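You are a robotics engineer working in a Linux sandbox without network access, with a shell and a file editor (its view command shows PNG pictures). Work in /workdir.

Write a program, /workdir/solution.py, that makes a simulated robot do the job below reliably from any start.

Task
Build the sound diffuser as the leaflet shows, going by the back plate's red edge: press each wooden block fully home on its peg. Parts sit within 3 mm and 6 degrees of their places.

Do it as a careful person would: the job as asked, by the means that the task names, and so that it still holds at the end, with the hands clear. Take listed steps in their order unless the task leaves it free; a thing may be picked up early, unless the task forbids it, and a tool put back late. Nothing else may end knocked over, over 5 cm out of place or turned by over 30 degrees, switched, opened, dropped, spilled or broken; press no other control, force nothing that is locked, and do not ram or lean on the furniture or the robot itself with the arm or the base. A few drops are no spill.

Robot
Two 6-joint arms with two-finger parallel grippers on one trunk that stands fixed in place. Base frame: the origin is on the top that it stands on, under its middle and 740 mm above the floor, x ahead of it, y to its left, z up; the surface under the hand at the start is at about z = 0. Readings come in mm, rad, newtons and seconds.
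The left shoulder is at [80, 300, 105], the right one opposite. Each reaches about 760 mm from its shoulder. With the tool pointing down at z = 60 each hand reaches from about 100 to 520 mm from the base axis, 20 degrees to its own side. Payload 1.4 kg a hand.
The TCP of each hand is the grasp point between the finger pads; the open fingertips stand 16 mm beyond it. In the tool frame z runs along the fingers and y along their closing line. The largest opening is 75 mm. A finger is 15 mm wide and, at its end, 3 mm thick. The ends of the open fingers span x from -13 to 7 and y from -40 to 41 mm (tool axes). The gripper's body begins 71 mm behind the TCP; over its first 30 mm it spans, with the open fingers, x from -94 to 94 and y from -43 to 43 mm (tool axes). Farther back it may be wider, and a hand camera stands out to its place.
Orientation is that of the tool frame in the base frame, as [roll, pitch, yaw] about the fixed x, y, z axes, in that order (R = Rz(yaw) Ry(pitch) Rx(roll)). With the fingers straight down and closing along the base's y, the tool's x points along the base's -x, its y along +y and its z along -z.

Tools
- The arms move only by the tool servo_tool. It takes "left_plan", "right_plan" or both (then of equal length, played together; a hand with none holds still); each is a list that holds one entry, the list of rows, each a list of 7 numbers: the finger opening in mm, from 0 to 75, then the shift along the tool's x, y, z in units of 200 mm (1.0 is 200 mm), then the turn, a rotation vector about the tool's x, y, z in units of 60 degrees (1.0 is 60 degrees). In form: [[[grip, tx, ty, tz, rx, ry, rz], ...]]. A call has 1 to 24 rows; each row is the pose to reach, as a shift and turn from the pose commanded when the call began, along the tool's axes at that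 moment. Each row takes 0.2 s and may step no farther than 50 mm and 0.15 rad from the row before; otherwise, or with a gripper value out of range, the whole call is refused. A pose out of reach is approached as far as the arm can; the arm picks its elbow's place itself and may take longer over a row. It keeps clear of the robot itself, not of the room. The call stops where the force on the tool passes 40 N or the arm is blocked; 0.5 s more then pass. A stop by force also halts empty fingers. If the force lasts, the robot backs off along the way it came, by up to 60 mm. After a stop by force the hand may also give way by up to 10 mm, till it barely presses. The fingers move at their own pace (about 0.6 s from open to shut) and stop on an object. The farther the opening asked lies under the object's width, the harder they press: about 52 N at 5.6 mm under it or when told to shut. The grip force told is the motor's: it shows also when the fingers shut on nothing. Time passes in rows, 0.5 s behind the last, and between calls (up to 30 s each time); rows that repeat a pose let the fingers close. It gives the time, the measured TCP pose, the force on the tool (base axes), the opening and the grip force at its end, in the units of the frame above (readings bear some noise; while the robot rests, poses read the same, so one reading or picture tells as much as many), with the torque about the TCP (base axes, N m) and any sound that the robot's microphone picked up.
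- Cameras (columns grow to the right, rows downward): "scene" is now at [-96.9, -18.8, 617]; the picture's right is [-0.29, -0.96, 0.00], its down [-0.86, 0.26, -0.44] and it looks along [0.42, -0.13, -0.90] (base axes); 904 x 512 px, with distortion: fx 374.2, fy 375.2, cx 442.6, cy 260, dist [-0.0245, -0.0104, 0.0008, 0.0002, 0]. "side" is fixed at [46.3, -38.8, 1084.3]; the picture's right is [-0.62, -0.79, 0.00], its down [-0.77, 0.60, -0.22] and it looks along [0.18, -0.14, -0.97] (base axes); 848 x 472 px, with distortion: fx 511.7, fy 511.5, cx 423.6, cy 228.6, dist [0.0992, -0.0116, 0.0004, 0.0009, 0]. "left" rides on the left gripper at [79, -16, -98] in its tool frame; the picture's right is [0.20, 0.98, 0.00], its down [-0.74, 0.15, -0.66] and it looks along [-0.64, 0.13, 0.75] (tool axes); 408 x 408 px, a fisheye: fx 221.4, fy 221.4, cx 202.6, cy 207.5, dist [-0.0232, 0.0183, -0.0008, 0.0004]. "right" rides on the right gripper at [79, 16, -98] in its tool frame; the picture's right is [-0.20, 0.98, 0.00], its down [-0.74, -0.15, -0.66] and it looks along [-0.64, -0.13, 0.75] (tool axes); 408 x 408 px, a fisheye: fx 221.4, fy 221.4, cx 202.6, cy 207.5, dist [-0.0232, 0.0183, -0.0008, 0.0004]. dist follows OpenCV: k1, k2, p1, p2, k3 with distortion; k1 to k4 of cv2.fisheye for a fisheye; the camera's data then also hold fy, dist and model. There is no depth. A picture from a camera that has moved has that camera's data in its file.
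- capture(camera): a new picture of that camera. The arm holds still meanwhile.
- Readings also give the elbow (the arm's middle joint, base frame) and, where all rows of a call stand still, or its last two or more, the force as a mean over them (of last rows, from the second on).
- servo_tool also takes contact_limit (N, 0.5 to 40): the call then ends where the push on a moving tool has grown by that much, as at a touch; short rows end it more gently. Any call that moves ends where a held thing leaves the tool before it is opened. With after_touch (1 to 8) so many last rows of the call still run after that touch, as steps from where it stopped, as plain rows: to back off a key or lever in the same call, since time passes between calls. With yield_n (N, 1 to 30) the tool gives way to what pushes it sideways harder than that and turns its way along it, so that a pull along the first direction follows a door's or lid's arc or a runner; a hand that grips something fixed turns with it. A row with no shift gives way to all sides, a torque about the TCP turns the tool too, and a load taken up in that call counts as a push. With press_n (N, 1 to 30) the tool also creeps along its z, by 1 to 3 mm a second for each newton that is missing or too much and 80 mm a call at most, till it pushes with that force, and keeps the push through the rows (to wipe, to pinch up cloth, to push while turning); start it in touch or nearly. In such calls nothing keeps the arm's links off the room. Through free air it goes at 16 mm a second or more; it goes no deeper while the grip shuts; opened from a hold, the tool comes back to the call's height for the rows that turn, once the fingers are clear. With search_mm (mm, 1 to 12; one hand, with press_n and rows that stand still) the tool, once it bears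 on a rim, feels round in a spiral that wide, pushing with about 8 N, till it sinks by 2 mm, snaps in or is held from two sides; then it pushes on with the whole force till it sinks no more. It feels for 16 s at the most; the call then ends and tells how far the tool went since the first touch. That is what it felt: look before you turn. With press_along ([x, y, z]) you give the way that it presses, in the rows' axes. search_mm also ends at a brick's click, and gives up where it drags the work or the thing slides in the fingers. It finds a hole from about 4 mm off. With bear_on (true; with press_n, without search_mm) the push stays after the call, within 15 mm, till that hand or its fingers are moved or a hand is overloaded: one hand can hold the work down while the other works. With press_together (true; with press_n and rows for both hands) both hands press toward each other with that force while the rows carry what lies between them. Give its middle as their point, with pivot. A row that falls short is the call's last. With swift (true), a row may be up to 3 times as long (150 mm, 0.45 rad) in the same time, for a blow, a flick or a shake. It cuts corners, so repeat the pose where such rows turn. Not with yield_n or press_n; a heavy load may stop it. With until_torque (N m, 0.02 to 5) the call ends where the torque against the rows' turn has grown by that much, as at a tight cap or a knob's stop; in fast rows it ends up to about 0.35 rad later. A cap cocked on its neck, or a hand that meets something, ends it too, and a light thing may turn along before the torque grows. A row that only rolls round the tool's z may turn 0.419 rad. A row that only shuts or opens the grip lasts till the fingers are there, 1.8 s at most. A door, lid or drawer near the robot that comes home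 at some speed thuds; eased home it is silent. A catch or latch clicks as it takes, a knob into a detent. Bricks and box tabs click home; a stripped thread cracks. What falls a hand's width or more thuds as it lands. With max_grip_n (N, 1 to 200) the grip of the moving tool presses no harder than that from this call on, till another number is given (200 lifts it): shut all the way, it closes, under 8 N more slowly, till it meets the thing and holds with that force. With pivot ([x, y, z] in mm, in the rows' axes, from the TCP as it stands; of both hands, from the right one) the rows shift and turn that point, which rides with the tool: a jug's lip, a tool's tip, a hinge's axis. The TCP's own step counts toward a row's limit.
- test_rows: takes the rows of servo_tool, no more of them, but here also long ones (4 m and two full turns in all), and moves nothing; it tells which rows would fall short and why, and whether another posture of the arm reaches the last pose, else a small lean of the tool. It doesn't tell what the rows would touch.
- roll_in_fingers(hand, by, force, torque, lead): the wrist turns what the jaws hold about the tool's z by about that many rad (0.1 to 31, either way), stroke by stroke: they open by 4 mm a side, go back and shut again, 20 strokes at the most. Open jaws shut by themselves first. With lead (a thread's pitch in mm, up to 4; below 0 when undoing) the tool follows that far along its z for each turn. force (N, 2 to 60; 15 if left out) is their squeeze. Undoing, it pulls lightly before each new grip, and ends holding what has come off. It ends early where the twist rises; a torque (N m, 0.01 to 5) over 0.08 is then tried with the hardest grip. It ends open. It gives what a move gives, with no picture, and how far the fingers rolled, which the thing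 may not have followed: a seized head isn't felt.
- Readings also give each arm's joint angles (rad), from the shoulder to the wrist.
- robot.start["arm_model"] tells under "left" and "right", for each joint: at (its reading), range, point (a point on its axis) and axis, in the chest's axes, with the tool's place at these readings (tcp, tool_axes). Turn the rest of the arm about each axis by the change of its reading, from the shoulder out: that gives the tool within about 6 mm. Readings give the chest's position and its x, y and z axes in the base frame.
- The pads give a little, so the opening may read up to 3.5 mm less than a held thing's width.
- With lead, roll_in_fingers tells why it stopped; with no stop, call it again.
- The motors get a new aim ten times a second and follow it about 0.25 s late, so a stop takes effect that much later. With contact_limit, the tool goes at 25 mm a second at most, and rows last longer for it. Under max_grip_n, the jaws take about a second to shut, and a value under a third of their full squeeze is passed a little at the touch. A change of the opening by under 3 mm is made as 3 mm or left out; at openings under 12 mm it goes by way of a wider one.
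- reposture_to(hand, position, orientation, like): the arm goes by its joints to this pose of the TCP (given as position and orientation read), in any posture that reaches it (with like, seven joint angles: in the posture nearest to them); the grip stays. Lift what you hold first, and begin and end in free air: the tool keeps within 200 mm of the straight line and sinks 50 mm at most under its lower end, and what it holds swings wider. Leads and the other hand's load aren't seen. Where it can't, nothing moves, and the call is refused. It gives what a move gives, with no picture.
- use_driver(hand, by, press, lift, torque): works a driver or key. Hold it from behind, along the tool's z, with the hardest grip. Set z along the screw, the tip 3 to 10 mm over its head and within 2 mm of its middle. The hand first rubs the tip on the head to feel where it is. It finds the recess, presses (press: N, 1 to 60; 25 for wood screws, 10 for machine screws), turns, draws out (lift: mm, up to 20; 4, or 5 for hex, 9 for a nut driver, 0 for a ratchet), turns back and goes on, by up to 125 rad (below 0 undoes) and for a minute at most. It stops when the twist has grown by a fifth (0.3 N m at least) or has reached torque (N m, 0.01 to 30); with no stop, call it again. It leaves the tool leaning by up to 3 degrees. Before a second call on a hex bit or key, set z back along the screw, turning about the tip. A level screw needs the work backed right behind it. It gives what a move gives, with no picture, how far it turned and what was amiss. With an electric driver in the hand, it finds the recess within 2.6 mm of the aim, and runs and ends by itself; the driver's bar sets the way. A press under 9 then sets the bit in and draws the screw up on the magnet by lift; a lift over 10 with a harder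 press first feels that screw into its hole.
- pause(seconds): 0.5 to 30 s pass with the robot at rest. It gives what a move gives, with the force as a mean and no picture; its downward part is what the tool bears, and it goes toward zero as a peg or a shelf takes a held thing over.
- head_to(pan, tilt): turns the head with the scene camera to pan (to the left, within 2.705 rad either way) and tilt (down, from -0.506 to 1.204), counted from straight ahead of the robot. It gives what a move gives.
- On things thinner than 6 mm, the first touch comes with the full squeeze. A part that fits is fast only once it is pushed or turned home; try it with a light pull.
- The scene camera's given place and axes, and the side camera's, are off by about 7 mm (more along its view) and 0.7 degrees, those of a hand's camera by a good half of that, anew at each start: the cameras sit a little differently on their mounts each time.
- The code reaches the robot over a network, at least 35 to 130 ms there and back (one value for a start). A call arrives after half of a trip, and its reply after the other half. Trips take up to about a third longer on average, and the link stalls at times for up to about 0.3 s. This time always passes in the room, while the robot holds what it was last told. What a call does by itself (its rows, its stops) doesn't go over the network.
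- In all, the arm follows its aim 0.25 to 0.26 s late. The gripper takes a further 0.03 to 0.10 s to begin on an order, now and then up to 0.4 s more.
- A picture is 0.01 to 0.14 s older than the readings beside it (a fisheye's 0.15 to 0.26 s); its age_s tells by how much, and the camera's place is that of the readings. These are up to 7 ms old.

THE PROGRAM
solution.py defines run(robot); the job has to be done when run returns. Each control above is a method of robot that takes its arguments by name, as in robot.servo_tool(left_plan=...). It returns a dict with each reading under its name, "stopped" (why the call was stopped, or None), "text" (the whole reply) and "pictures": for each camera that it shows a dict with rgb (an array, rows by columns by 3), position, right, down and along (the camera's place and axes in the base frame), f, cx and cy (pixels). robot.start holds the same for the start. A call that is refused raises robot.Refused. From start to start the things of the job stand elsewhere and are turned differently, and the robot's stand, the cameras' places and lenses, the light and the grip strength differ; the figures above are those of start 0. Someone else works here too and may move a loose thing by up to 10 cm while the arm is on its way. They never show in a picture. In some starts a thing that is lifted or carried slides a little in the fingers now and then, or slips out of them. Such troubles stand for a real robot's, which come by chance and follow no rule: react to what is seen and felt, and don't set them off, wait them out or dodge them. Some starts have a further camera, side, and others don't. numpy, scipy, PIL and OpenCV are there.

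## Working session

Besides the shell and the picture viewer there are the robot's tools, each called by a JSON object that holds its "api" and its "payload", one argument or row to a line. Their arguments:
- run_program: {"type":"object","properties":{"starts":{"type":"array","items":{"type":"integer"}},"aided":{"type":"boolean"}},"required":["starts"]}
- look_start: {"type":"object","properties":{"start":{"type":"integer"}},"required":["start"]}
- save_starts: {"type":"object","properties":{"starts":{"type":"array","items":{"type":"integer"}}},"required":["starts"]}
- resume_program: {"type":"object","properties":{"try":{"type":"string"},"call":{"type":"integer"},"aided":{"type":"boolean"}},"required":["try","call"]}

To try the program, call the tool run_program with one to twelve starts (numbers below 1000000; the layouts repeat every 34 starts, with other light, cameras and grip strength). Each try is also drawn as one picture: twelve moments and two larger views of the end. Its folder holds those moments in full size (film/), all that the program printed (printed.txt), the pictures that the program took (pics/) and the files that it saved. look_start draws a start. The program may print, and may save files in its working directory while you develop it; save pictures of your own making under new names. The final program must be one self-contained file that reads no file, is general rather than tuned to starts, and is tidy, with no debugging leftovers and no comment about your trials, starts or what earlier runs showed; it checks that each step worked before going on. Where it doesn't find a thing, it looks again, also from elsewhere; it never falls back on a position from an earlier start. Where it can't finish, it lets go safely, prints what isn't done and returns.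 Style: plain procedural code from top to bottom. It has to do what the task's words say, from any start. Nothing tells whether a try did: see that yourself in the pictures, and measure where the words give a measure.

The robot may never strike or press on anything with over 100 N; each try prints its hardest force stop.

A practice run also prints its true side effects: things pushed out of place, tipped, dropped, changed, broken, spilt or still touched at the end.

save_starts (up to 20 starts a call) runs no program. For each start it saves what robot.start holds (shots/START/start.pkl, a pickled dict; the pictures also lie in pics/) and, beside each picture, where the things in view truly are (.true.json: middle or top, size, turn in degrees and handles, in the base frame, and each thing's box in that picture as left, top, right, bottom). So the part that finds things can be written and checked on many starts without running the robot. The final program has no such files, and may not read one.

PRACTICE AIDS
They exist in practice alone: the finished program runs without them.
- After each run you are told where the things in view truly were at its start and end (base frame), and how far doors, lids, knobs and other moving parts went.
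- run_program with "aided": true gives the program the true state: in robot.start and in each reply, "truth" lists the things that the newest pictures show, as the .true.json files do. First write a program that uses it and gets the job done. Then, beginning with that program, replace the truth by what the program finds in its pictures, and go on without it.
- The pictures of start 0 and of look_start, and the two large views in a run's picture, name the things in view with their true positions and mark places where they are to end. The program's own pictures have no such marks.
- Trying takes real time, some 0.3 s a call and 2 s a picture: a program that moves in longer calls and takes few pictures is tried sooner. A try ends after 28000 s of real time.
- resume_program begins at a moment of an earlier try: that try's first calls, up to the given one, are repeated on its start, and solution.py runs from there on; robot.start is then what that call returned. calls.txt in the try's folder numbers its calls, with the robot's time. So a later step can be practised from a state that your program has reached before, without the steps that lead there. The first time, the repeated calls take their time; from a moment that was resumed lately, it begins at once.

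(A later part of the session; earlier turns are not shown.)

```bash
cd /workdir; cat $(ls -d runs/* | tail -1)/trace.txt | cut -c1-190 | sed 's/  */ /g' | head -150
```

```text
[3 t3 r4] glide True off [ 2.7 -3. -1.5 -0.9 -0.6 0. ] push [-0.2 0.8 -0.9 1.9 0.1 -0.2] F [-3. 4. -2.]
[4 t6 r7] travel r True [ 83. -565. 200.] off [-0.5 0.2 0.7 -0.1 0.2 0.3]
[5 t7 r8] glide True off [ 2.5 0.4 1.7 0. -1.2 0.1] push [-0. 1.2 -0.8 1.5 -0. -0. ] F [-7. 0. -3.]
[6 t9 r10] travel l True [310. 390. 200.] off [-0.2 1.7 1.6 0.5 0.2 0.4]
[7 t9 r13] found 12 in 1 least 0.39
[9 t17 r20] travel l True [ 234. -267. 187.] off [-7.3 0.7 0.3 0. -0.1 -0.7]
[10 t17 r21] look l miss [14.9 -3.5 -5. 0.9 1.4 1.7] sd [0.4 0.5 0.5 0.1 0.1 0.1] sup 0.82/1 
[10 t17 r23] found 14 in 2 least 0.15
[11 t26 r29] travel l True [314. 388. 200.] off [ 0.3 0.6 3.1 0.4 -0.5 0.4]
[12 t31 r33] travel r True [ 320. -404. 194.] off [ 1.6 0.7 1. -0. -0.1 0.1]
[13 t31 r34] look r miss [14.1 -7. -1.9 0.4 -1. 1.2] sd [1.2 0.6 0.6 0.1 0.2 0.1] sup 0.75/1 
[13 t31 r37] found 14 in 3 least 0.45
[14 t39 r43] travel r True [376. -31. 210.] off [-3.4 0. -4.1 -0.6 0.7 -0. ]
[15 t39 r44] look r miss [-0.6 0.8 -0.9 -0.1 -1.1 -0.1] sd [0.9 0.6 0.4 0.1 0.2 0.1] sup 0.90/1 
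[15 t39 r47] found 14 in 4 least 0.62
[16 t46 r53] travel r True [ 263. -424. 190.] off [-0.3 -0.3 0.1 -0.4 0.1 -0. ]
[17 t46 r54] look r miss [-2.7 4.7 -1.2 0.6 -0.5 -0.2] sd [0.9 1.2 0.6 0.2 0.2 0.2] sup 0.89/1 
[17 t46 r58] found 15 in 5 least 0.62
[17 t46 r58] survey 5
[17 t46 r58] PLAN (0, 0) beige [ 413. -331. 25.] z [-0. -0. 1.] sock 1.5 right cost 0.7 lean 10 -> (0, 0) lean 10
[18 t53 r63] travel r True [ 412. -331. 94.] off [ 0.5 1.6 -0.4 0.1 -0.3 0. ]
[20 t53 r65] look r miss [ 2. 0.5 0. -0.5 -0.1 -0.3] sd [0.5 0.4 0.4 0.1 0.2 0.1] sup 0.91/1 
[21 t55 r66] glide True off [ 0.9 0.8 1.3 0.2 -0.6 0.1] push [-0.4 1.1 0.4 -0.4 0.8 0.4] F [-0. 0. 3.]
[22 t55 r67] look r miss [ 0.3 1.3 -0.4 0.2 -0.1 0. ] sd [0.3 0.3 0.3 0.1 0.2 0.1] sup 0.89/1 
[23 t56 r69] glide True off [-0.4 0.6 -1.1 0. 0. -0.1] push [-0.4 1.1 0.3 -0.4 -0.7 0.3] F [0. 1. 2.]
[25 t59 r75] glide True off [ 5.9 -0.8 -3.4 -0. -0.7 -0.1] push [-0.3 -1.2 -0.7 1.8 -0.6 0.2] F [ 2. -0. -2.]
[26 t59 r77] mount [-0.5 0.2 -0. ] [ 0.7 -2.6 0.8 -0.1 -0.4 0.1]
[26 t59 r77] pick_up True
[27 t63 r84] travel r True [377. -95. 102.] off [-0.4 0.9 -1.2 -0.1 0.5 0.2]
[29 t63 r86] look r miss [ 0.1 -2. -1.4 -1. -0. 0. ] sd [0.3 0.3 0.3 0.1 0.1 0. ] sup 0.82/1 held [ 1.2 0.2 13.1] 0.88
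[30 t65 r89] glide True off [-1.3 -1.8 -2.3 -0.8 0.8 -0.2] push [ 0.1 -1.2 1.2 -1.2 -0.6 0.2] F [4. 3. 2.]
[31 t65 r90] look r miss [ 1. -0.2 1.7 0.4 -0.5 0.1] sd [0.2 0.2 0.2 0.1 0.1 0. ] sup 0.79/1 held [ 1. 0. 13.1] 0.84
[33 t66 r94] look r miss [-0.2 -0.3 -0.1 0.1 0.2 0.1] sd [0.2 0.2 0.2 0.1 0.1 0. ] sup 0.78/1 held [ 1.2 -0. 13.2] 0.88
[35 t68 r97] look r miss [-0.2 -0. 0.5 0.1 0.1 0.1] sd [0.2 0.2 0.2 0.1 0.1 0. ] sup 0.79/1 held [ 1. -0.2 13.6] 0.88
[37 t69 r101] look r miss [-0.3 0.2 0.1 0. 0.1 0. ] sd [0.2 0.2 0.2 0.1 0.1 0. ] sup 0.78/1 held [ 0.9 -0.1 13.4] 0.88
[39 t70 r105] look r miss [-0.3 -0.4 0.2 -0. 0. 0.2] sd [0.2 0.2 0.2 0.1 0.1 0. ] sup 0.78/1 held [ 1. -0.1 13.3] 0.86
[41 t71 r108] look r miss [ 0.4 0. -0.1 0. -0.1 -0.1] sd [0.2 0.2 0.2 0.1 0.1 0. ] sup 0.78/1 held [ 0.7 -0.2 13. ] 0.86
[42 t73 r110] line_up 14.5 True [-1.5 -1. -1.2 -0.4 1.1 0.1]
[43 t75 r115] glide True off [-0.6 0.1 1.5 0.5 -0. 0.2] push [-0.4 1.2 0.6 -0.5 0.4 -0.3] F [1. 1. 4.]
[43 t76 r121] ! servo_tool ['play', 'bear_down', 'press_home', 'carry_out', 'build'] None snap
[45 t77 r127] bear_down True
[47 t80 r130] glide True off [ 0.5 -0.7 -2.3 -0.1 0.4 -0. ] push [-0.3 -1.4 -1. 0.6 0.3 0. ] F [-0. 0. -2.]
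[47 t80 r130] press_home True
[47 t80 r131] PLAN (1, 3) beige [443. 25. 25.] z [ 0. -0. 1.] sock 1.9 right cost 0.4 lean 20 -> (1, 3) lean 20
[48 t83 r133] travel r True [441. 24. 93.] off [-0.2 -1.2 0.9 -0.1 0.1 -0.5]
[50 t83 r135] look r miss [ 0. -1.6 -1.6 -0.4 0.2 0.1] sd [0.6 0.7 0.5 0.2 0.2 0.4] sup 0.85/1 
[51 t84 r136] glide True off [-1.2 -1.1 -5.5 -0.6 0.6 0.1] push [ 0.2 -1.7 0.5 -0.8 0.6 -0.6] F [7. 6. 2.]
[52 t84 r137] look r miss [ 0.1 -0.7 -0.9 -0.3 0.3 0.1] sd [0.5 0.5 0.4 0.2 0.2 0.3] sup 0.83/1 
[53 t86 r138] glide True off [-1.6 -0.7 -3.6 -0.4 0.3 0.2] push [ 0.2 -1.7 0.3 -0.7 0.6 -0.5] F [6. 5. 1.]
[54 t87 r139] glide True off [ 0.4 -1. -2.6 -0.2 0.1 0.1] push [-0.4 -1.8 -1.1 -0.5 0.5 0.6] F [-1. -0. -3.]
[56 t90 r144] glide True off [ 6.3 4.6 5.3 1.7 -1.9 -0.1] push [-0.3 1.8 -1.6 2.8 0.4 0.5] F [-7. -5. -3.]
[57 t90 r145] mount [-0.1 -0.4 -0.5] [ 0.7 -2.7 0.7 -0.1 -0.5 0.1]
[57 t90 r145] pick_up True
[59 t93 r149] travel r True [ 330. -230. 103.] off [ 3.1 1.4 5.9 0.6 -1.4 0. ]
[61 t93 r151] look r miss [ 0.8 1.6 0.7 0.8 -0.6 -0.1] sd [0.2 0.2 0.2 0.1 0.1 0. ] sup 0.91/1 held [ 3.6 -0.2 13.1] 0.90
[62 t95 r154] glide True off [-0.5 -1.6 -2.2 -0.2 0.5 -0.1] push [-0.2 0.6 0.7 -0.9 0.6 -0.4] F [-0. 1. 2.]
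[63 t95 r156] look r miss [ 0.3 -0.2 -0.4 -0. 0.1 -0. ] sd [0.1 0.1 0.1 0.1 0.1 0. ] sup 0.86/1 held [ 3.9 -0.2 13.2] 0.82
[65 t97 r159] look r miss [ 0.3 -0.1 0.1 -0. -0.1 0. ] sd [0.1 0.1 0.1 0.1 0.1 0. ] sup 0.86/1 held [ 3.9 -0.2 13.2] 0.81
[65 t97 r159] line_up 14.5 True [-0.3 0.3 3.7 -0.4 -1. 0.4]
[66 t99 r164] glide True off [-1.4 0.4 4.3 0.1 -0.3 0.5] push [ 0.2 -0.4 0.9 -1.6 -0.9 -0.4] F [ 2. -0. 1.]
[66 t100 r171] ! servo_tool ['play', 'bear_down', 'press_home', 'carry_out', 'build'] None snap
[68 t101 r175] bear_down True
[70 t104 r180] glide True off [ 0.4 -0. -0.6 -0.1 -0.4 0.1] push [ 0. -0.7 -1.3 1. -0.5 -0.3] F [-0. 0. -3.]
[70 t104 r180] press_home True
[70 t104 r180] PLAN (2, 1) beige [ 284. -330. 25.] z [0. 0. 1.] sock 5.0 right cost 0.5 lean 20 -> (2, 1) lean 20
[71 t108 r183] travel r True [ 284. -327. 93.] off [-2.8 -0.3 0.1 -0.1 0.5 -0.2]
[73 t108 r185] look r miss [ 1.3 -0.7 0.8 0.8 -0.9 0.3] sd [0.3 0.2 0.2 0.1 0.1 0.1] sup 0.86/1 
[74 t110 r186] glide True off [ 2.8 -0.5 -1. 0.4 -0.4 -0.1] push [ 0.4 0.5 0.8 -0.6 -1.1 0.3] F [ 0. -1. 2.]
[75 t110 r187] look r miss [-0.2 0.4 0. 0.1 0.1 -0. ] sd [0.2 0.1 0.1 0.1 0.1 0.1] sup 0.86/1 
[76 t112 r189] glide True off [ 0.3 0.5 -0.5 0.1 -0.2 0. ] push [ 0.4 0.8 0.6 -0.6 -1. -0.5] F [ 0. -0. 3.]
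[78 t114 r195] glide True off [ 7.8 0.4 2.1 -0.1 -2. 0.2] push [ 0.2 -0.4 -1. 2.1 -1. -0.2] F [ 0. -2. -3.]
[79 t114 r197] mount [-0.4 0.5 -0.5] [ 0.2 -2.6 1.5 -0. -0.3 -0. ]
[79 t114 r197] pick_up True
[80 t118 r204] travel r True [ 285. -140. 101.] off [-0.1 0.6 -0.8 -0. 0.1 0. ]
[82 t118 r206] look r miss [-0.9 -0.5 -0.8 -1. 0.1 -0.4] sd [0.2 0.2 0.2 0.1 0.1 0. ] sup 0.88/1 held [ 2.8 0.5 11.6] 0.82
[83 t120 r209] glide True off [ 0.3 -0.6 -0.5 -0.5 0.1 0.4] push [ 0.4 0.4 0.9 -0.9 -0.8 0.6] F [ 0. -1. 2.]
[84 t120 r210] look r miss [ 0.2 -1. -0.3 -0. 0. -0.1] sd [0.1 0.1 0.1 0. 0.1 0. ] sup 0.83/1 held [ 2.6 0.3 10.4] 0.90
[86 t122 r214] look r miss [ 0.8 0.9 -0.1 0.1 -0.4 -0.1] sd [0.1 0.2 0.1 0.1 0.1 0. ] sup 0.85/1 held [ 2.5 0.1 11.9] 0.86
[88 t123 r217] look r miss [-1.2 -0.3 0.3 -0.1 0.4 0.1] sd [0.1 0.2 0.1 0.1 0.1 0. ] sup 0.84/1 held [ 2.6 0.3 12. ] 0.83
[90 t124 r220] look r miss [-0.2 -0.5 0.4 -0.1 0.2 0. ] sd [0.1 0.1 0.1 0. 0.1 0. ] sup 0.84/1 held [ 2.6 0.3 12. ] 0.82
[92 t125 r223] look r miss [ 0.6 0.5 -0.3 0.1 -0.1 -0.1] sd [0.1 0.1 0.1 0. 0.1 0. ] sup 0.84/1 held [ 2.6 0.1 10.8] 0.93
[94 t127 r226] look r miss [ 0.6 0.7 -0.2 0.2 -0.3 -0. ] sd [0.1 0.2 0.1 0.1 0.1 0. ] sup 0.84/1 held [ 2.6 0.3 12.3] 0.83
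[95 t128 r229] line_up 14.5 True [ 0.7 0.3 0.3 -0.3 -0.3 0.1]
[96 t130 r235] glide True off [-0.6 1.5 2.1 0.2 -0.2 -0.2] push [ 0.1 0.9 1. -1.1 -1. 0. ] F [-0. 1. 5.]
[96 t131 r240] ! servo_tool ['play', 'bear_down', 'press_home', 'carry_out', 'build'] None snap
[98 t133 r244] bear_down True
[100 t136 r249] glide True off [ 1.1 -0.8 0.2 -0.1 -0.2 0.1] push [ 0.2 -0.8 -1.1 0.8 -0.8 0.1] F [ 0. 0. -3.]
[100 t136 r249] press_home True
[100 t136 r249] PLAN (3, 2) beige [ 185. -334. 24.] z [0. 0. 1.] sock 3.6 right cost 1.3 lean 10 -> (3, 2) lean 10
[101 t140 r254] travel r True [ 186. -333. 93.] off [-1.1 0.2 0.2 0.1 -0.1 -0.2]
[102 t140 r254] avoid False
[102 t140 r254] pick_up True
[102 t140 r254] PLAN (3, 2) beige [ 185. -334. 24.] z [0. 0. 1.] sock 3.6 right cost 1.4 lean 0 -> (3, 2) lean 0
[103 t141 r255] travel r True [ 186. -334. 113.] off [-0.4 -0.2 1. -0.1 -0.4 0.1]
[104 t141 r256] avoid False
[104 t141 r256] pick_up True
[104 t141 r256] PLAN (3, 2) beige [ 185. -334. 24.] z [0. 0. 1.] sock 3.6 right cost 1.6 lean 20 -> (3, 2) lean 20
[106 t150 r264] travel r True [ 186. -332. 82.] off [-1. 0.7 -0.8 0. 0.1 0.2]
[107 t150 r265] avoid False
[107 t150 r265] pick_up True
[107 t150 r265] PLAN (3, 2) beige [ 185. -334. 24.] z [0. 0. 1.] sock 3.6 right cost 2.0 lean 20 -> (array([ 365., -342., 24.]), array([0., 0., 1.])) lean 20
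[109 t158 r272] travel r True [ 186. -332. 92.] off [ 0.5 -0.5 -0.9 -0.2 0.4 -0.1]
[111 t158 r272] look r miss [-0.1 -0.2 0.3 -0.3 -0.2 -0.3] sd [0.6 0.9 0.4 0.2 0.2 0.1] sup 0.78/1 
[111 t158 r272] avoid False
[111 t158 r272] pick_up False
[113 t159 r274] glide True off [ 4.7 1.8 -2.3 0.5 -1.1 0.1] push [ 0.3 -0.5 -1.1 1.9 -1. -0.5] F [ 0. -1. -1.]
[113 t159 r274] let_go None
[114 t160 r275] glide True off [-2.1 -1.3 1.3 -0.3 0.7 0.1] push [ 0.4 -0.5 -1. 0.9 -0.9 -0.3] F [-0. 0. -3.]
[116 t166 r280] travel r True [ 89. -565. 200.] off [-1.4 0.1 1.9 -0.3 0.4 -0.3]
[117 t166 r283] found 12 in 2 least 0.63
[119 t176 r289] travel l True [278. 129. 202.] off [-0.5 0.8 2.2 -0.5 -0.1 -0. ]
[120 t176 r290] look l miss [ 5.3 -0.7 3. -0.8 -0.2 0.1] sd [1.2 0.6 0.5 0.1 0.2 0.1] sup 0.84/1 
[120 t176 r293] found 12 in 3 least 0.67
[122 t185 r299] travel l True [317. 389. 200.] off [ 1.5 2.3 -1.9 0.6 0.4 -0.2]
[123 t190 r303] travel r True [ 362. -396. 165.] off [-0.7 0. 0.5 -0.2 0.1 0.2]
[124 t190 r304] look r miss [ 0.9 3.2 0.1 1.1 -0.2 0.3] sd [0.5 0.3 0.4 0.1 0.1 0.1] sup 0.82/1 
[124 t190 r307] found 12 in 4 least 0.67
[125 t197 r312] travel r True [ 194. -453. 180.] off [-0.9 -1.3 -1.2 -0.2 0.5 -0.2]
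[126 t197 r313] look r miss [ 0.5 0.1 -1.9 0.5 -0.4 0.2] sd [0.5 0.9 0.5 0.1 0.1 0.1] sup 0.88/1 
[126 t197 r316] found 12 in 5 least 1.02
[126 t197 r316] survey 5
[126 t197 r317] PLAN (3, 2) beige [ 247. -334. 25.] z [-0. -0. 1.] sock 2.0 right cost 0.3 lean 10 -> (3, 2) lean 10
[127 t204 r322] travel r True [ 247. -336. 144.] off [-0.8 0.1 -0.2 0.2 0.4 0.1]
[129 t204 r323] look r miss [ 0.3 -1.5 2. -0.9 -0.3 0.4] sd [0.5 0.4 0.3 0.1 0.1 0.1] sup 0.87/1 
[130 t207 r325] glide True off [ 0.1 1.8 -1.1 -0.1 0. 0.3] push [ 0. 0.4 0.7 -0.7 0.8 0.1] F [ 1. -0. 1.]
[131 t207 r326] look r miss [-0.1 -0.1 -0.1 0. -0. -0.2] sd [0.5 0.4 0.3 0.1 0.1 0.1] sup 0.81/1 
[132 t208 r327] glide True off [-0.4 -0.3 -0.4 -0. -0.3 -0.1] push [-0.2 0.7 0.5 -0.6 -0.7 -0.4] F [-0. 1. 3.]
[134 t211 r334] glide True off [ 5.9 -0.2 -1. -0.2 -1.2 0.3] push [-0.3 -0.6 -1.2 1.9 -0.5 -0.2] F [-1. -1. -3.]
[135 t211 r335] mount [-0.1 0.4 -0. ] [ 0.3 -2.7 2. -0.1 -0.2 -0.1]
[135 t211 r335] pick_up True
[136 t215 r341] travel r True [ 240. -185. 117.] off [-3.2 -3.1 -0. -0.7 0.7 -0. ]
[138 t215 r342] look r miss [ 0. -0. 0.1 -0.5 0.3 0.1] sd [0.2 0.4 0.3 0.1 0.1 0.1] sup 0.91/1 held [-0. -0.1 12.8] 0.84
[139 t217 r345] glide True off [-0.6 0.6 0.3 -0.3 -0.2 -0.1] push [-0.6 0.6 0.7 -0.8 1.1 -0.8] F [-1. 2. 2.]
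[140 t217 r346] look r miss [ 0.4 -0.4 0.3 0.1 0.1 -0. ] sd [0.1 0.3 0.2 0.1 0.1 0. ] sup 0.87/1 held [ 0.2 0.1 12.9] 0.94
[140 t217 r346] line_up 14.5 True [ 0.2 -0.4 -0.5 -0.9 -1.3 0. ]
[141 t219 r351] glide True off [-1.3 0.6 1.5 -0. 0.7 0.3] push [ 0.2 0.3 1.2 -1.5 -1. 0.5] F [1. 0. 5.]
[141 t221 r356] ! servo_tool ['play', 'bear_down', 'press_home', 'carry_out', 'build'] None snap
[143 t222 r359] bear_down True
[145 t225 r364] glide True off [ 1.3 -0.3 -1.3 -0.6 -0.4 -0.2] push [ 0.1 -0.6 -1.2 0.9 -0.5 0.2] F [ 1. -2. -2.]
[145 t225 r364] press_home True
[145 t225 r364] PLAN (1, 2) orange [ 379. -439. 37.] z [ 0. -0. 1.] sock 2.9 right cost 0.3 lean 20 -> (1, 2) lean 20
[146 t228 r366] travel r True [ 376. -441. 115.] off [ 1.8 -4.1 4. -0.4 -1.2 -0.2]
[148 t228 r367] look r miss [ 2.2 2.7 1. 0.5 -0.4 0.1] sd [0.6 0.5 0.3 0.1 0.1 0.1] sup 0.81/1 
[149 t230 r368] glide True off [-0.4 -0.1 -0.3 -0.3 0. 0.3] push [ 0.1 0.8 0.8 -0.9 -0.7 -0.3] F [0. 0. 2.]
[150 t230 r369] look r miss [ 0. -0.5 -0.2 -0. 0.1 -0.1] sd [0.5 0.5 0.3 0.1 0.1 0.1] sup 0.82/1 
[151 t232 r370] glide True off [ 0.7 -0.5 0.7 -0.4 -0.3 0.1] push [ 0.2 0.9 0.7 -0.6 1.1 0.4] F [ 1. -1. 3.]
[153 t234 r376] glide True off [ 6.3 -1.3 -6.1 -0. -0.7 0.1] push [ 0.1 0.2 -1.7 2.6 0.7 0.2] F [-1. 1. -3.]
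[154 t234 r376] mount [-0.1 0.6 -0.1] [ 0.1 -2.8 2.3 -0. -0.2 -0.1]
[154 t234 r376] pick_up True
[155 t238 r381] travel r True [ 333. -186. 139.] off [-5.9 -2.2 -3.3 -0.2 2. -0.2]
```

```bash
cd /workdir && ls && wc -l src/*.py && cat tools/build.sh && cat src/10_head.py src/20_kin.py
```

```text
exp
pics
runs
shots
solution.py
src
start0
tools
v
  133 src/10_head.py
   73 src/20_kin.py
  126 src/25_room.py
  315 src/30_see.py
  212 src/40_arm.py
  142 src/45_find.py
  172 src/50_look.py
   56 src/55_survey.py
  159 src/60_plan.py
  287 src/70_work.py
 1675 total
#!/bin/bash
cd /workdir; python3 - "$@" <<'P'
import glob,sys
parts=[open(f).read().strip('\n') for f in sorted(glob.glob('src/*.py'))+['exp/%s.py'%x for x in sys.argv[1:]]]
open('solution.py','w').write('\n\n\n'.join(parts)+'\n')
P
python3 -c "import solution" && wc -l solution.py
"""Build the sound diffuser: press fifteen wooden blocks onto the pegs of the back plate.

Units are mm and rad. Poses are 4x4 matrices in the base frame. A block's own z runs from its
socket to its top. All things are modelled as boxes, whose edges are fitted to the pictures.
"""
import functools

import cv2
import numpy as np
from scipy.spatial.transform import Rotation

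# ---------------------------------------------------------------- the kit

# The leaflet's steps in their order, and its view from above (red edge at the bottom).
STEPS = ("beige", "orange", "teal", "brown")
DESIGN = (("beige", "teal", "brown", "teal"),
          ("brown", None, "orange", "beige"),
          ("teal", "beige", "brown", "orange"),
          ("orange", "brown", "beige", "teal"))
LENGTH = {"beige": 25.0, "orange": 50.0, "teal": 75.0, "brown": 100.0}
SIDE = 41.6
PITCH = 45.0
CELLS = [(r, c) for r in range(4) for c in range(4) if DESIGN[r][c]]
PEG_XY = {(r, c): np.array([1.5 - r, 1.5 - c]) * PITCH for r, c in CELLS}
PEG_HALF, PLATE_HALF, STRIP = 7.7, 98.7, 8.0
BOARD_HALF = (135.0, 370.0)
BOARD_TOP, PLATE_TOP, PEG_TOP = 12.0, 30.9, 41.0
LEAFLET_SIZE, LEAFLET_LEAN = (420.0, 297.0), 0.468

# Colours as seen beside the grey board: mean and spread of redness, yellowness and lightness.
MATERIALS = {
    "beige": ((0.057, 0.41, 0.10), (0.030, 0.065, 0.50)),
    "orange": ((0.410, 0.67, -0.45), (0.065, 0.140, 0.50)),
    "teal": ((-0.680, -0.03, -0.45), (0.150, 0.080, 0.55)),
    "brown": ((0.318, 0.28, -0.70), (0.048, 0.090, 0.50)),
    "red": ((0.950, 0.04, -0.45), (0.140, 0.080, 0.45)),
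    "board": ((0.000, 0.00, 0.00), (0.030, 0.060, 0.45)),
    "plate": ((0.050, -0.01, -0.85), (0.040, 0.070, 0.40)),
    "table": ((0.193, 0.43, -0.25), (0.026, 0.060, 0.45)),
}
MATERIAL_INDEX = {name: i for i, name in enumerate(MATERIALS)}

EX, EY, EZ = np.eye(3)
DEG = np.pi / 180


# ---------------------------------------------------------------- geometry

def rot(vector):
    return cv2.Rodrigues(np.asarray(vector, float))[0]


def rotvec(matrix):
    return Rotation.from_matrix(matrix).as_rotvec()


def frame(rotation, position):
    pose = np.eye(4)
    pose[:3, :3] = rotation
    pose[:3, 3] = position
    return pose


def shift(vector):
    return frame(np.eye(3), vector)


def inv(pose):
    return frame(pose[:3, :3].T, -pose[:3, :3].T @ pose[:3, 3])


def apply(pose, points):
    return points @ pose[:3, :3].T + pose[:3, 3]


def nudge(pose, step):
    """Shift a pose and turn it about its own origin, both along the base axes."""
    return frame(rot(step[3:]) @ pose[:3, :3], pose[:3, 3] + step[:3])


def offset(to, origin):
    """The step that nudges one pose onto another."""
    return np.r_[to[:3, 3] - origin[:3, 3], rotvec(to[:3, :3] @ origin[:3, :3].T)]


def spread(shifts, degrees, axes=np.eye(3)):
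    """Covariance of a pose from its standard deviations along the given axes."""
    both = np.kron(np.eye(2), axes)
    return both @ np.diag(np.r_[np.ones(3) * shifts, np.ones(3) * degrees * DEG] ** 2) @ both.T


def make_box(kind, pose, half, cov=None):
    return {"kind": kind, "pose": pose, "half": np.array(half, float), "cov": cov}


def make_block(kind, pose, cov=None):
    return make_box(kind, pose, (SIDE / 2, SIDE / 2, LENGTH[kind] / 2 - 0.15), cov)


def span_box(kind, origin, low, high):
    low, high = np.array(low, float), np.array(high, float)
    return make_box(kind, origin @ shift((low + high) / 2), (high - low) / 2)


def corners(box):
    signs = np.array([(x, y, z) for x in (-1, 1) for y in (-1, 1) for z in (-1, 1)])
    return apply(box["pose"], signs * box["half"])


def stack(boxes):
    return np.array([b["pose"] for b in boxes]), np.array([b["half"] for b in boxes])


def ray_entry(eye, points, boxes):
    """Where the ray from the eye to each point enters each box, as a fraction of the way."""
    poses, halves = stack(boxes)
    origin = np.einsum("nij,ni->jn", poses[:, :3, :3], eye - poses[:, :3, 3])
    near, far = 0.0, np.inf
    for axis in range(3):
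        way = (points - eye) @ poses[:, :3, axis].T + 1e-9
        middle, reach = -origin[axis] / way, (halves[:, axis] + 0.2) / np.abs(way)
        near, far = np.maximum(near, middle - reach), np.minimum(far, middle + reach)
    return np.where(near < far, near, np.inf)


def box_distance(points, box):
    """Signed distance of points from a box."""
    excess = np.abs((points - box["pose"][:3, 3]) @ box["pose"][:3, :3]) - box["half"]
    x, y, z = excess[..., 0], excess[..., 1], excess[..., 2]
    outside = np.sqrt(np.maximum(x, 0) ** 2 + np.maximum(y, 0) ** 2 + np.maximum(z, 0) ** 2)
    return outside + np.minimum(np.maximum(np.maximum(x, y), z), 0)


# ---------------------------------------------------------------- the arms

HANDS = ("right", "left")
ARM_BASE = {"left": np.array([60.0, 300.0, 0.0]), "right": np.array([60.0, -300.0, 0.0])}
SHOULDER_OUT, SHOULDER_UP = 20.0, 105.1
UPPER_ARM, FOREARM, FOREARM_BEND, WRIST_LINK = 264.0, 252.25, 0.2402, 74.1
WRIST_IN_TOOL = np.array([-44.2, 0.0, -166.3])
JOINT_RANGE = np.array([[-2.3, 2.3], [-1.536, 2.059], [0.035, 3.054],
                        [-1.536, 1.536], [-1.536, 1.536], [-2.059, 2.059]])


def arm_chain(hand, joints):
    """Tool pose, and shoulder, elbow, wrist pitch joint and wrist centre, for rows of joint angles."""
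    q = np.asarray(joints, float)[..., None]
    out = np.cos(q[..., 0, :]) * EX + np.sin(q[..., 0, :]) * EY
    across = np.cos(q[..., 0, :]) * EY - np.sin(q[..., 0, :]) * EX
    bend = q[..., 1, :] + q[..., 2, :]
    upper, fore, link = (np.sin(a) * out + np.cos(a) * EZ
                         for a in (q[..., 1, :], bend - FOREARM_BEND, bend + q[..., 3, :]))
    shoulder = ARM_BASE[hand] + SHOULDER_OUT * out + SHOULDER_UP * EZ
    elbow = shoulder + UPPER_ARM * upper
    pitch = elbow + FOREARM * fore
    wrist = pitch + WRIST_LINK * link
    cos, sin = np.cos(q[..., 4, :]), np.sin(q[..., 4, :])
    x, y, z = np.cross(across, link), cos * across - sin * link, cos * link + sin * across
    cos, sin = np.cos(q[..., 5, :]), np.sin(q[..., 5, :])
    tool = np.zeros(q.shape[:-2] + (4, 4))
    tool[..., 3, 3] = 1
    tool[..., :3, :3] = np.stack([cos * x + sin * y, cos * y - sin * x, z], -1)
    tool[..., :3, 3] = wrist - tool[..., :3, :3] @ WRIST_IN_TOOL
    return tool, (shoulder, elbow, pitch, wrist)


def fk(hand, joints):
    return arm_chain(hand, joints)[0]


def ik(hand, tool):
    """Joint angles for tool poses; a pose out of reach gets an elbow angle out of range."""
    x, y, z = (tool[..., :3, i] for i in range(3))
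    wrist = tool[..., :3, 3] + tool[..., :3, :3] @ WRIST_IN_TOOL - ARM_BASE[hand]
    swing = np.arctan2(wrist[..., 1], wrist[..., 0])
    cos, sin = np.cos(swing), np.sin(swing)
    link = np.arctan2(z[..., 0] * cos + z[..., 1] * sin, z[..., 2]) % (2 * np.pi)
    yaw = np.arcsin(np.clip(z[..., 1] * cos - z[..., 0] * sin, -1, 1))
    level = np.stack([np.cos(link) * cos, np.cos(link) * sin, -np.sin(link)], -1)
    roll = np.arctan2(-(y * level).sum(-1), (x * level).sum(-1))
    out = np.hypot(wrist[..., 0], wrist[..., 1]) - WRIST_LINK * np.sin(link) - SHOULDER_OUT
    up = wrist[..., 2] - WRIST_LINK * np.cos(link) - SHOULDER_UP
    stretch = (out ** 2 + up ** 2 - UPPER_ARM ** 2 - FOREARM ** 2) / (2 * UPPER_ARM * FOREARM)
    fold = np.arccos(np.clip(stretch, -1, 1))
    lean = np.arctan2(out, up) - np.arctan2(FOREARM * np.sin(fold), UPPER_ARM + FOREARM * np.cos(fold))
    elbow = np.where(np.abs(stretch) < 1, fold + FOREARM_BEND, -9.0)
    return np.stack([swing, lean, elbow, link - lean - elbow, yaw, roll], -1)


def joint_room(joints):
    """How far the joints are from the nearest end of their ranges."""
    return np.minimum(joints - JOINT_RANGE[:, 0], JOINT_RANGE[:, 1] - joints).min(-1)


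def jacobian(hand, joints, local=np.eye(4)):
    """Step of a frame that rides on the tool per unit of each joint angle."""
    poses = fk(hand, joints + np.vstack([np.zeros(6), np.eye(6) * 1e-4])) @ local
    turns = rotvec(poses[1:, :3, :3] @ poses[0, :3, :3].T)
    return np.hstack([poses[1:, :3, 3] - poses[0, :3, 3], turns]).T / 1e-4


def tool_axes(heading, lean):
    """Fingers down, leaning by an angle toward the heading, with the camera behind them."""
    return rot(heading * EZ) @ rot(-lean * EY) @ np.diag([-1.0, 1.0, -1.0])
```

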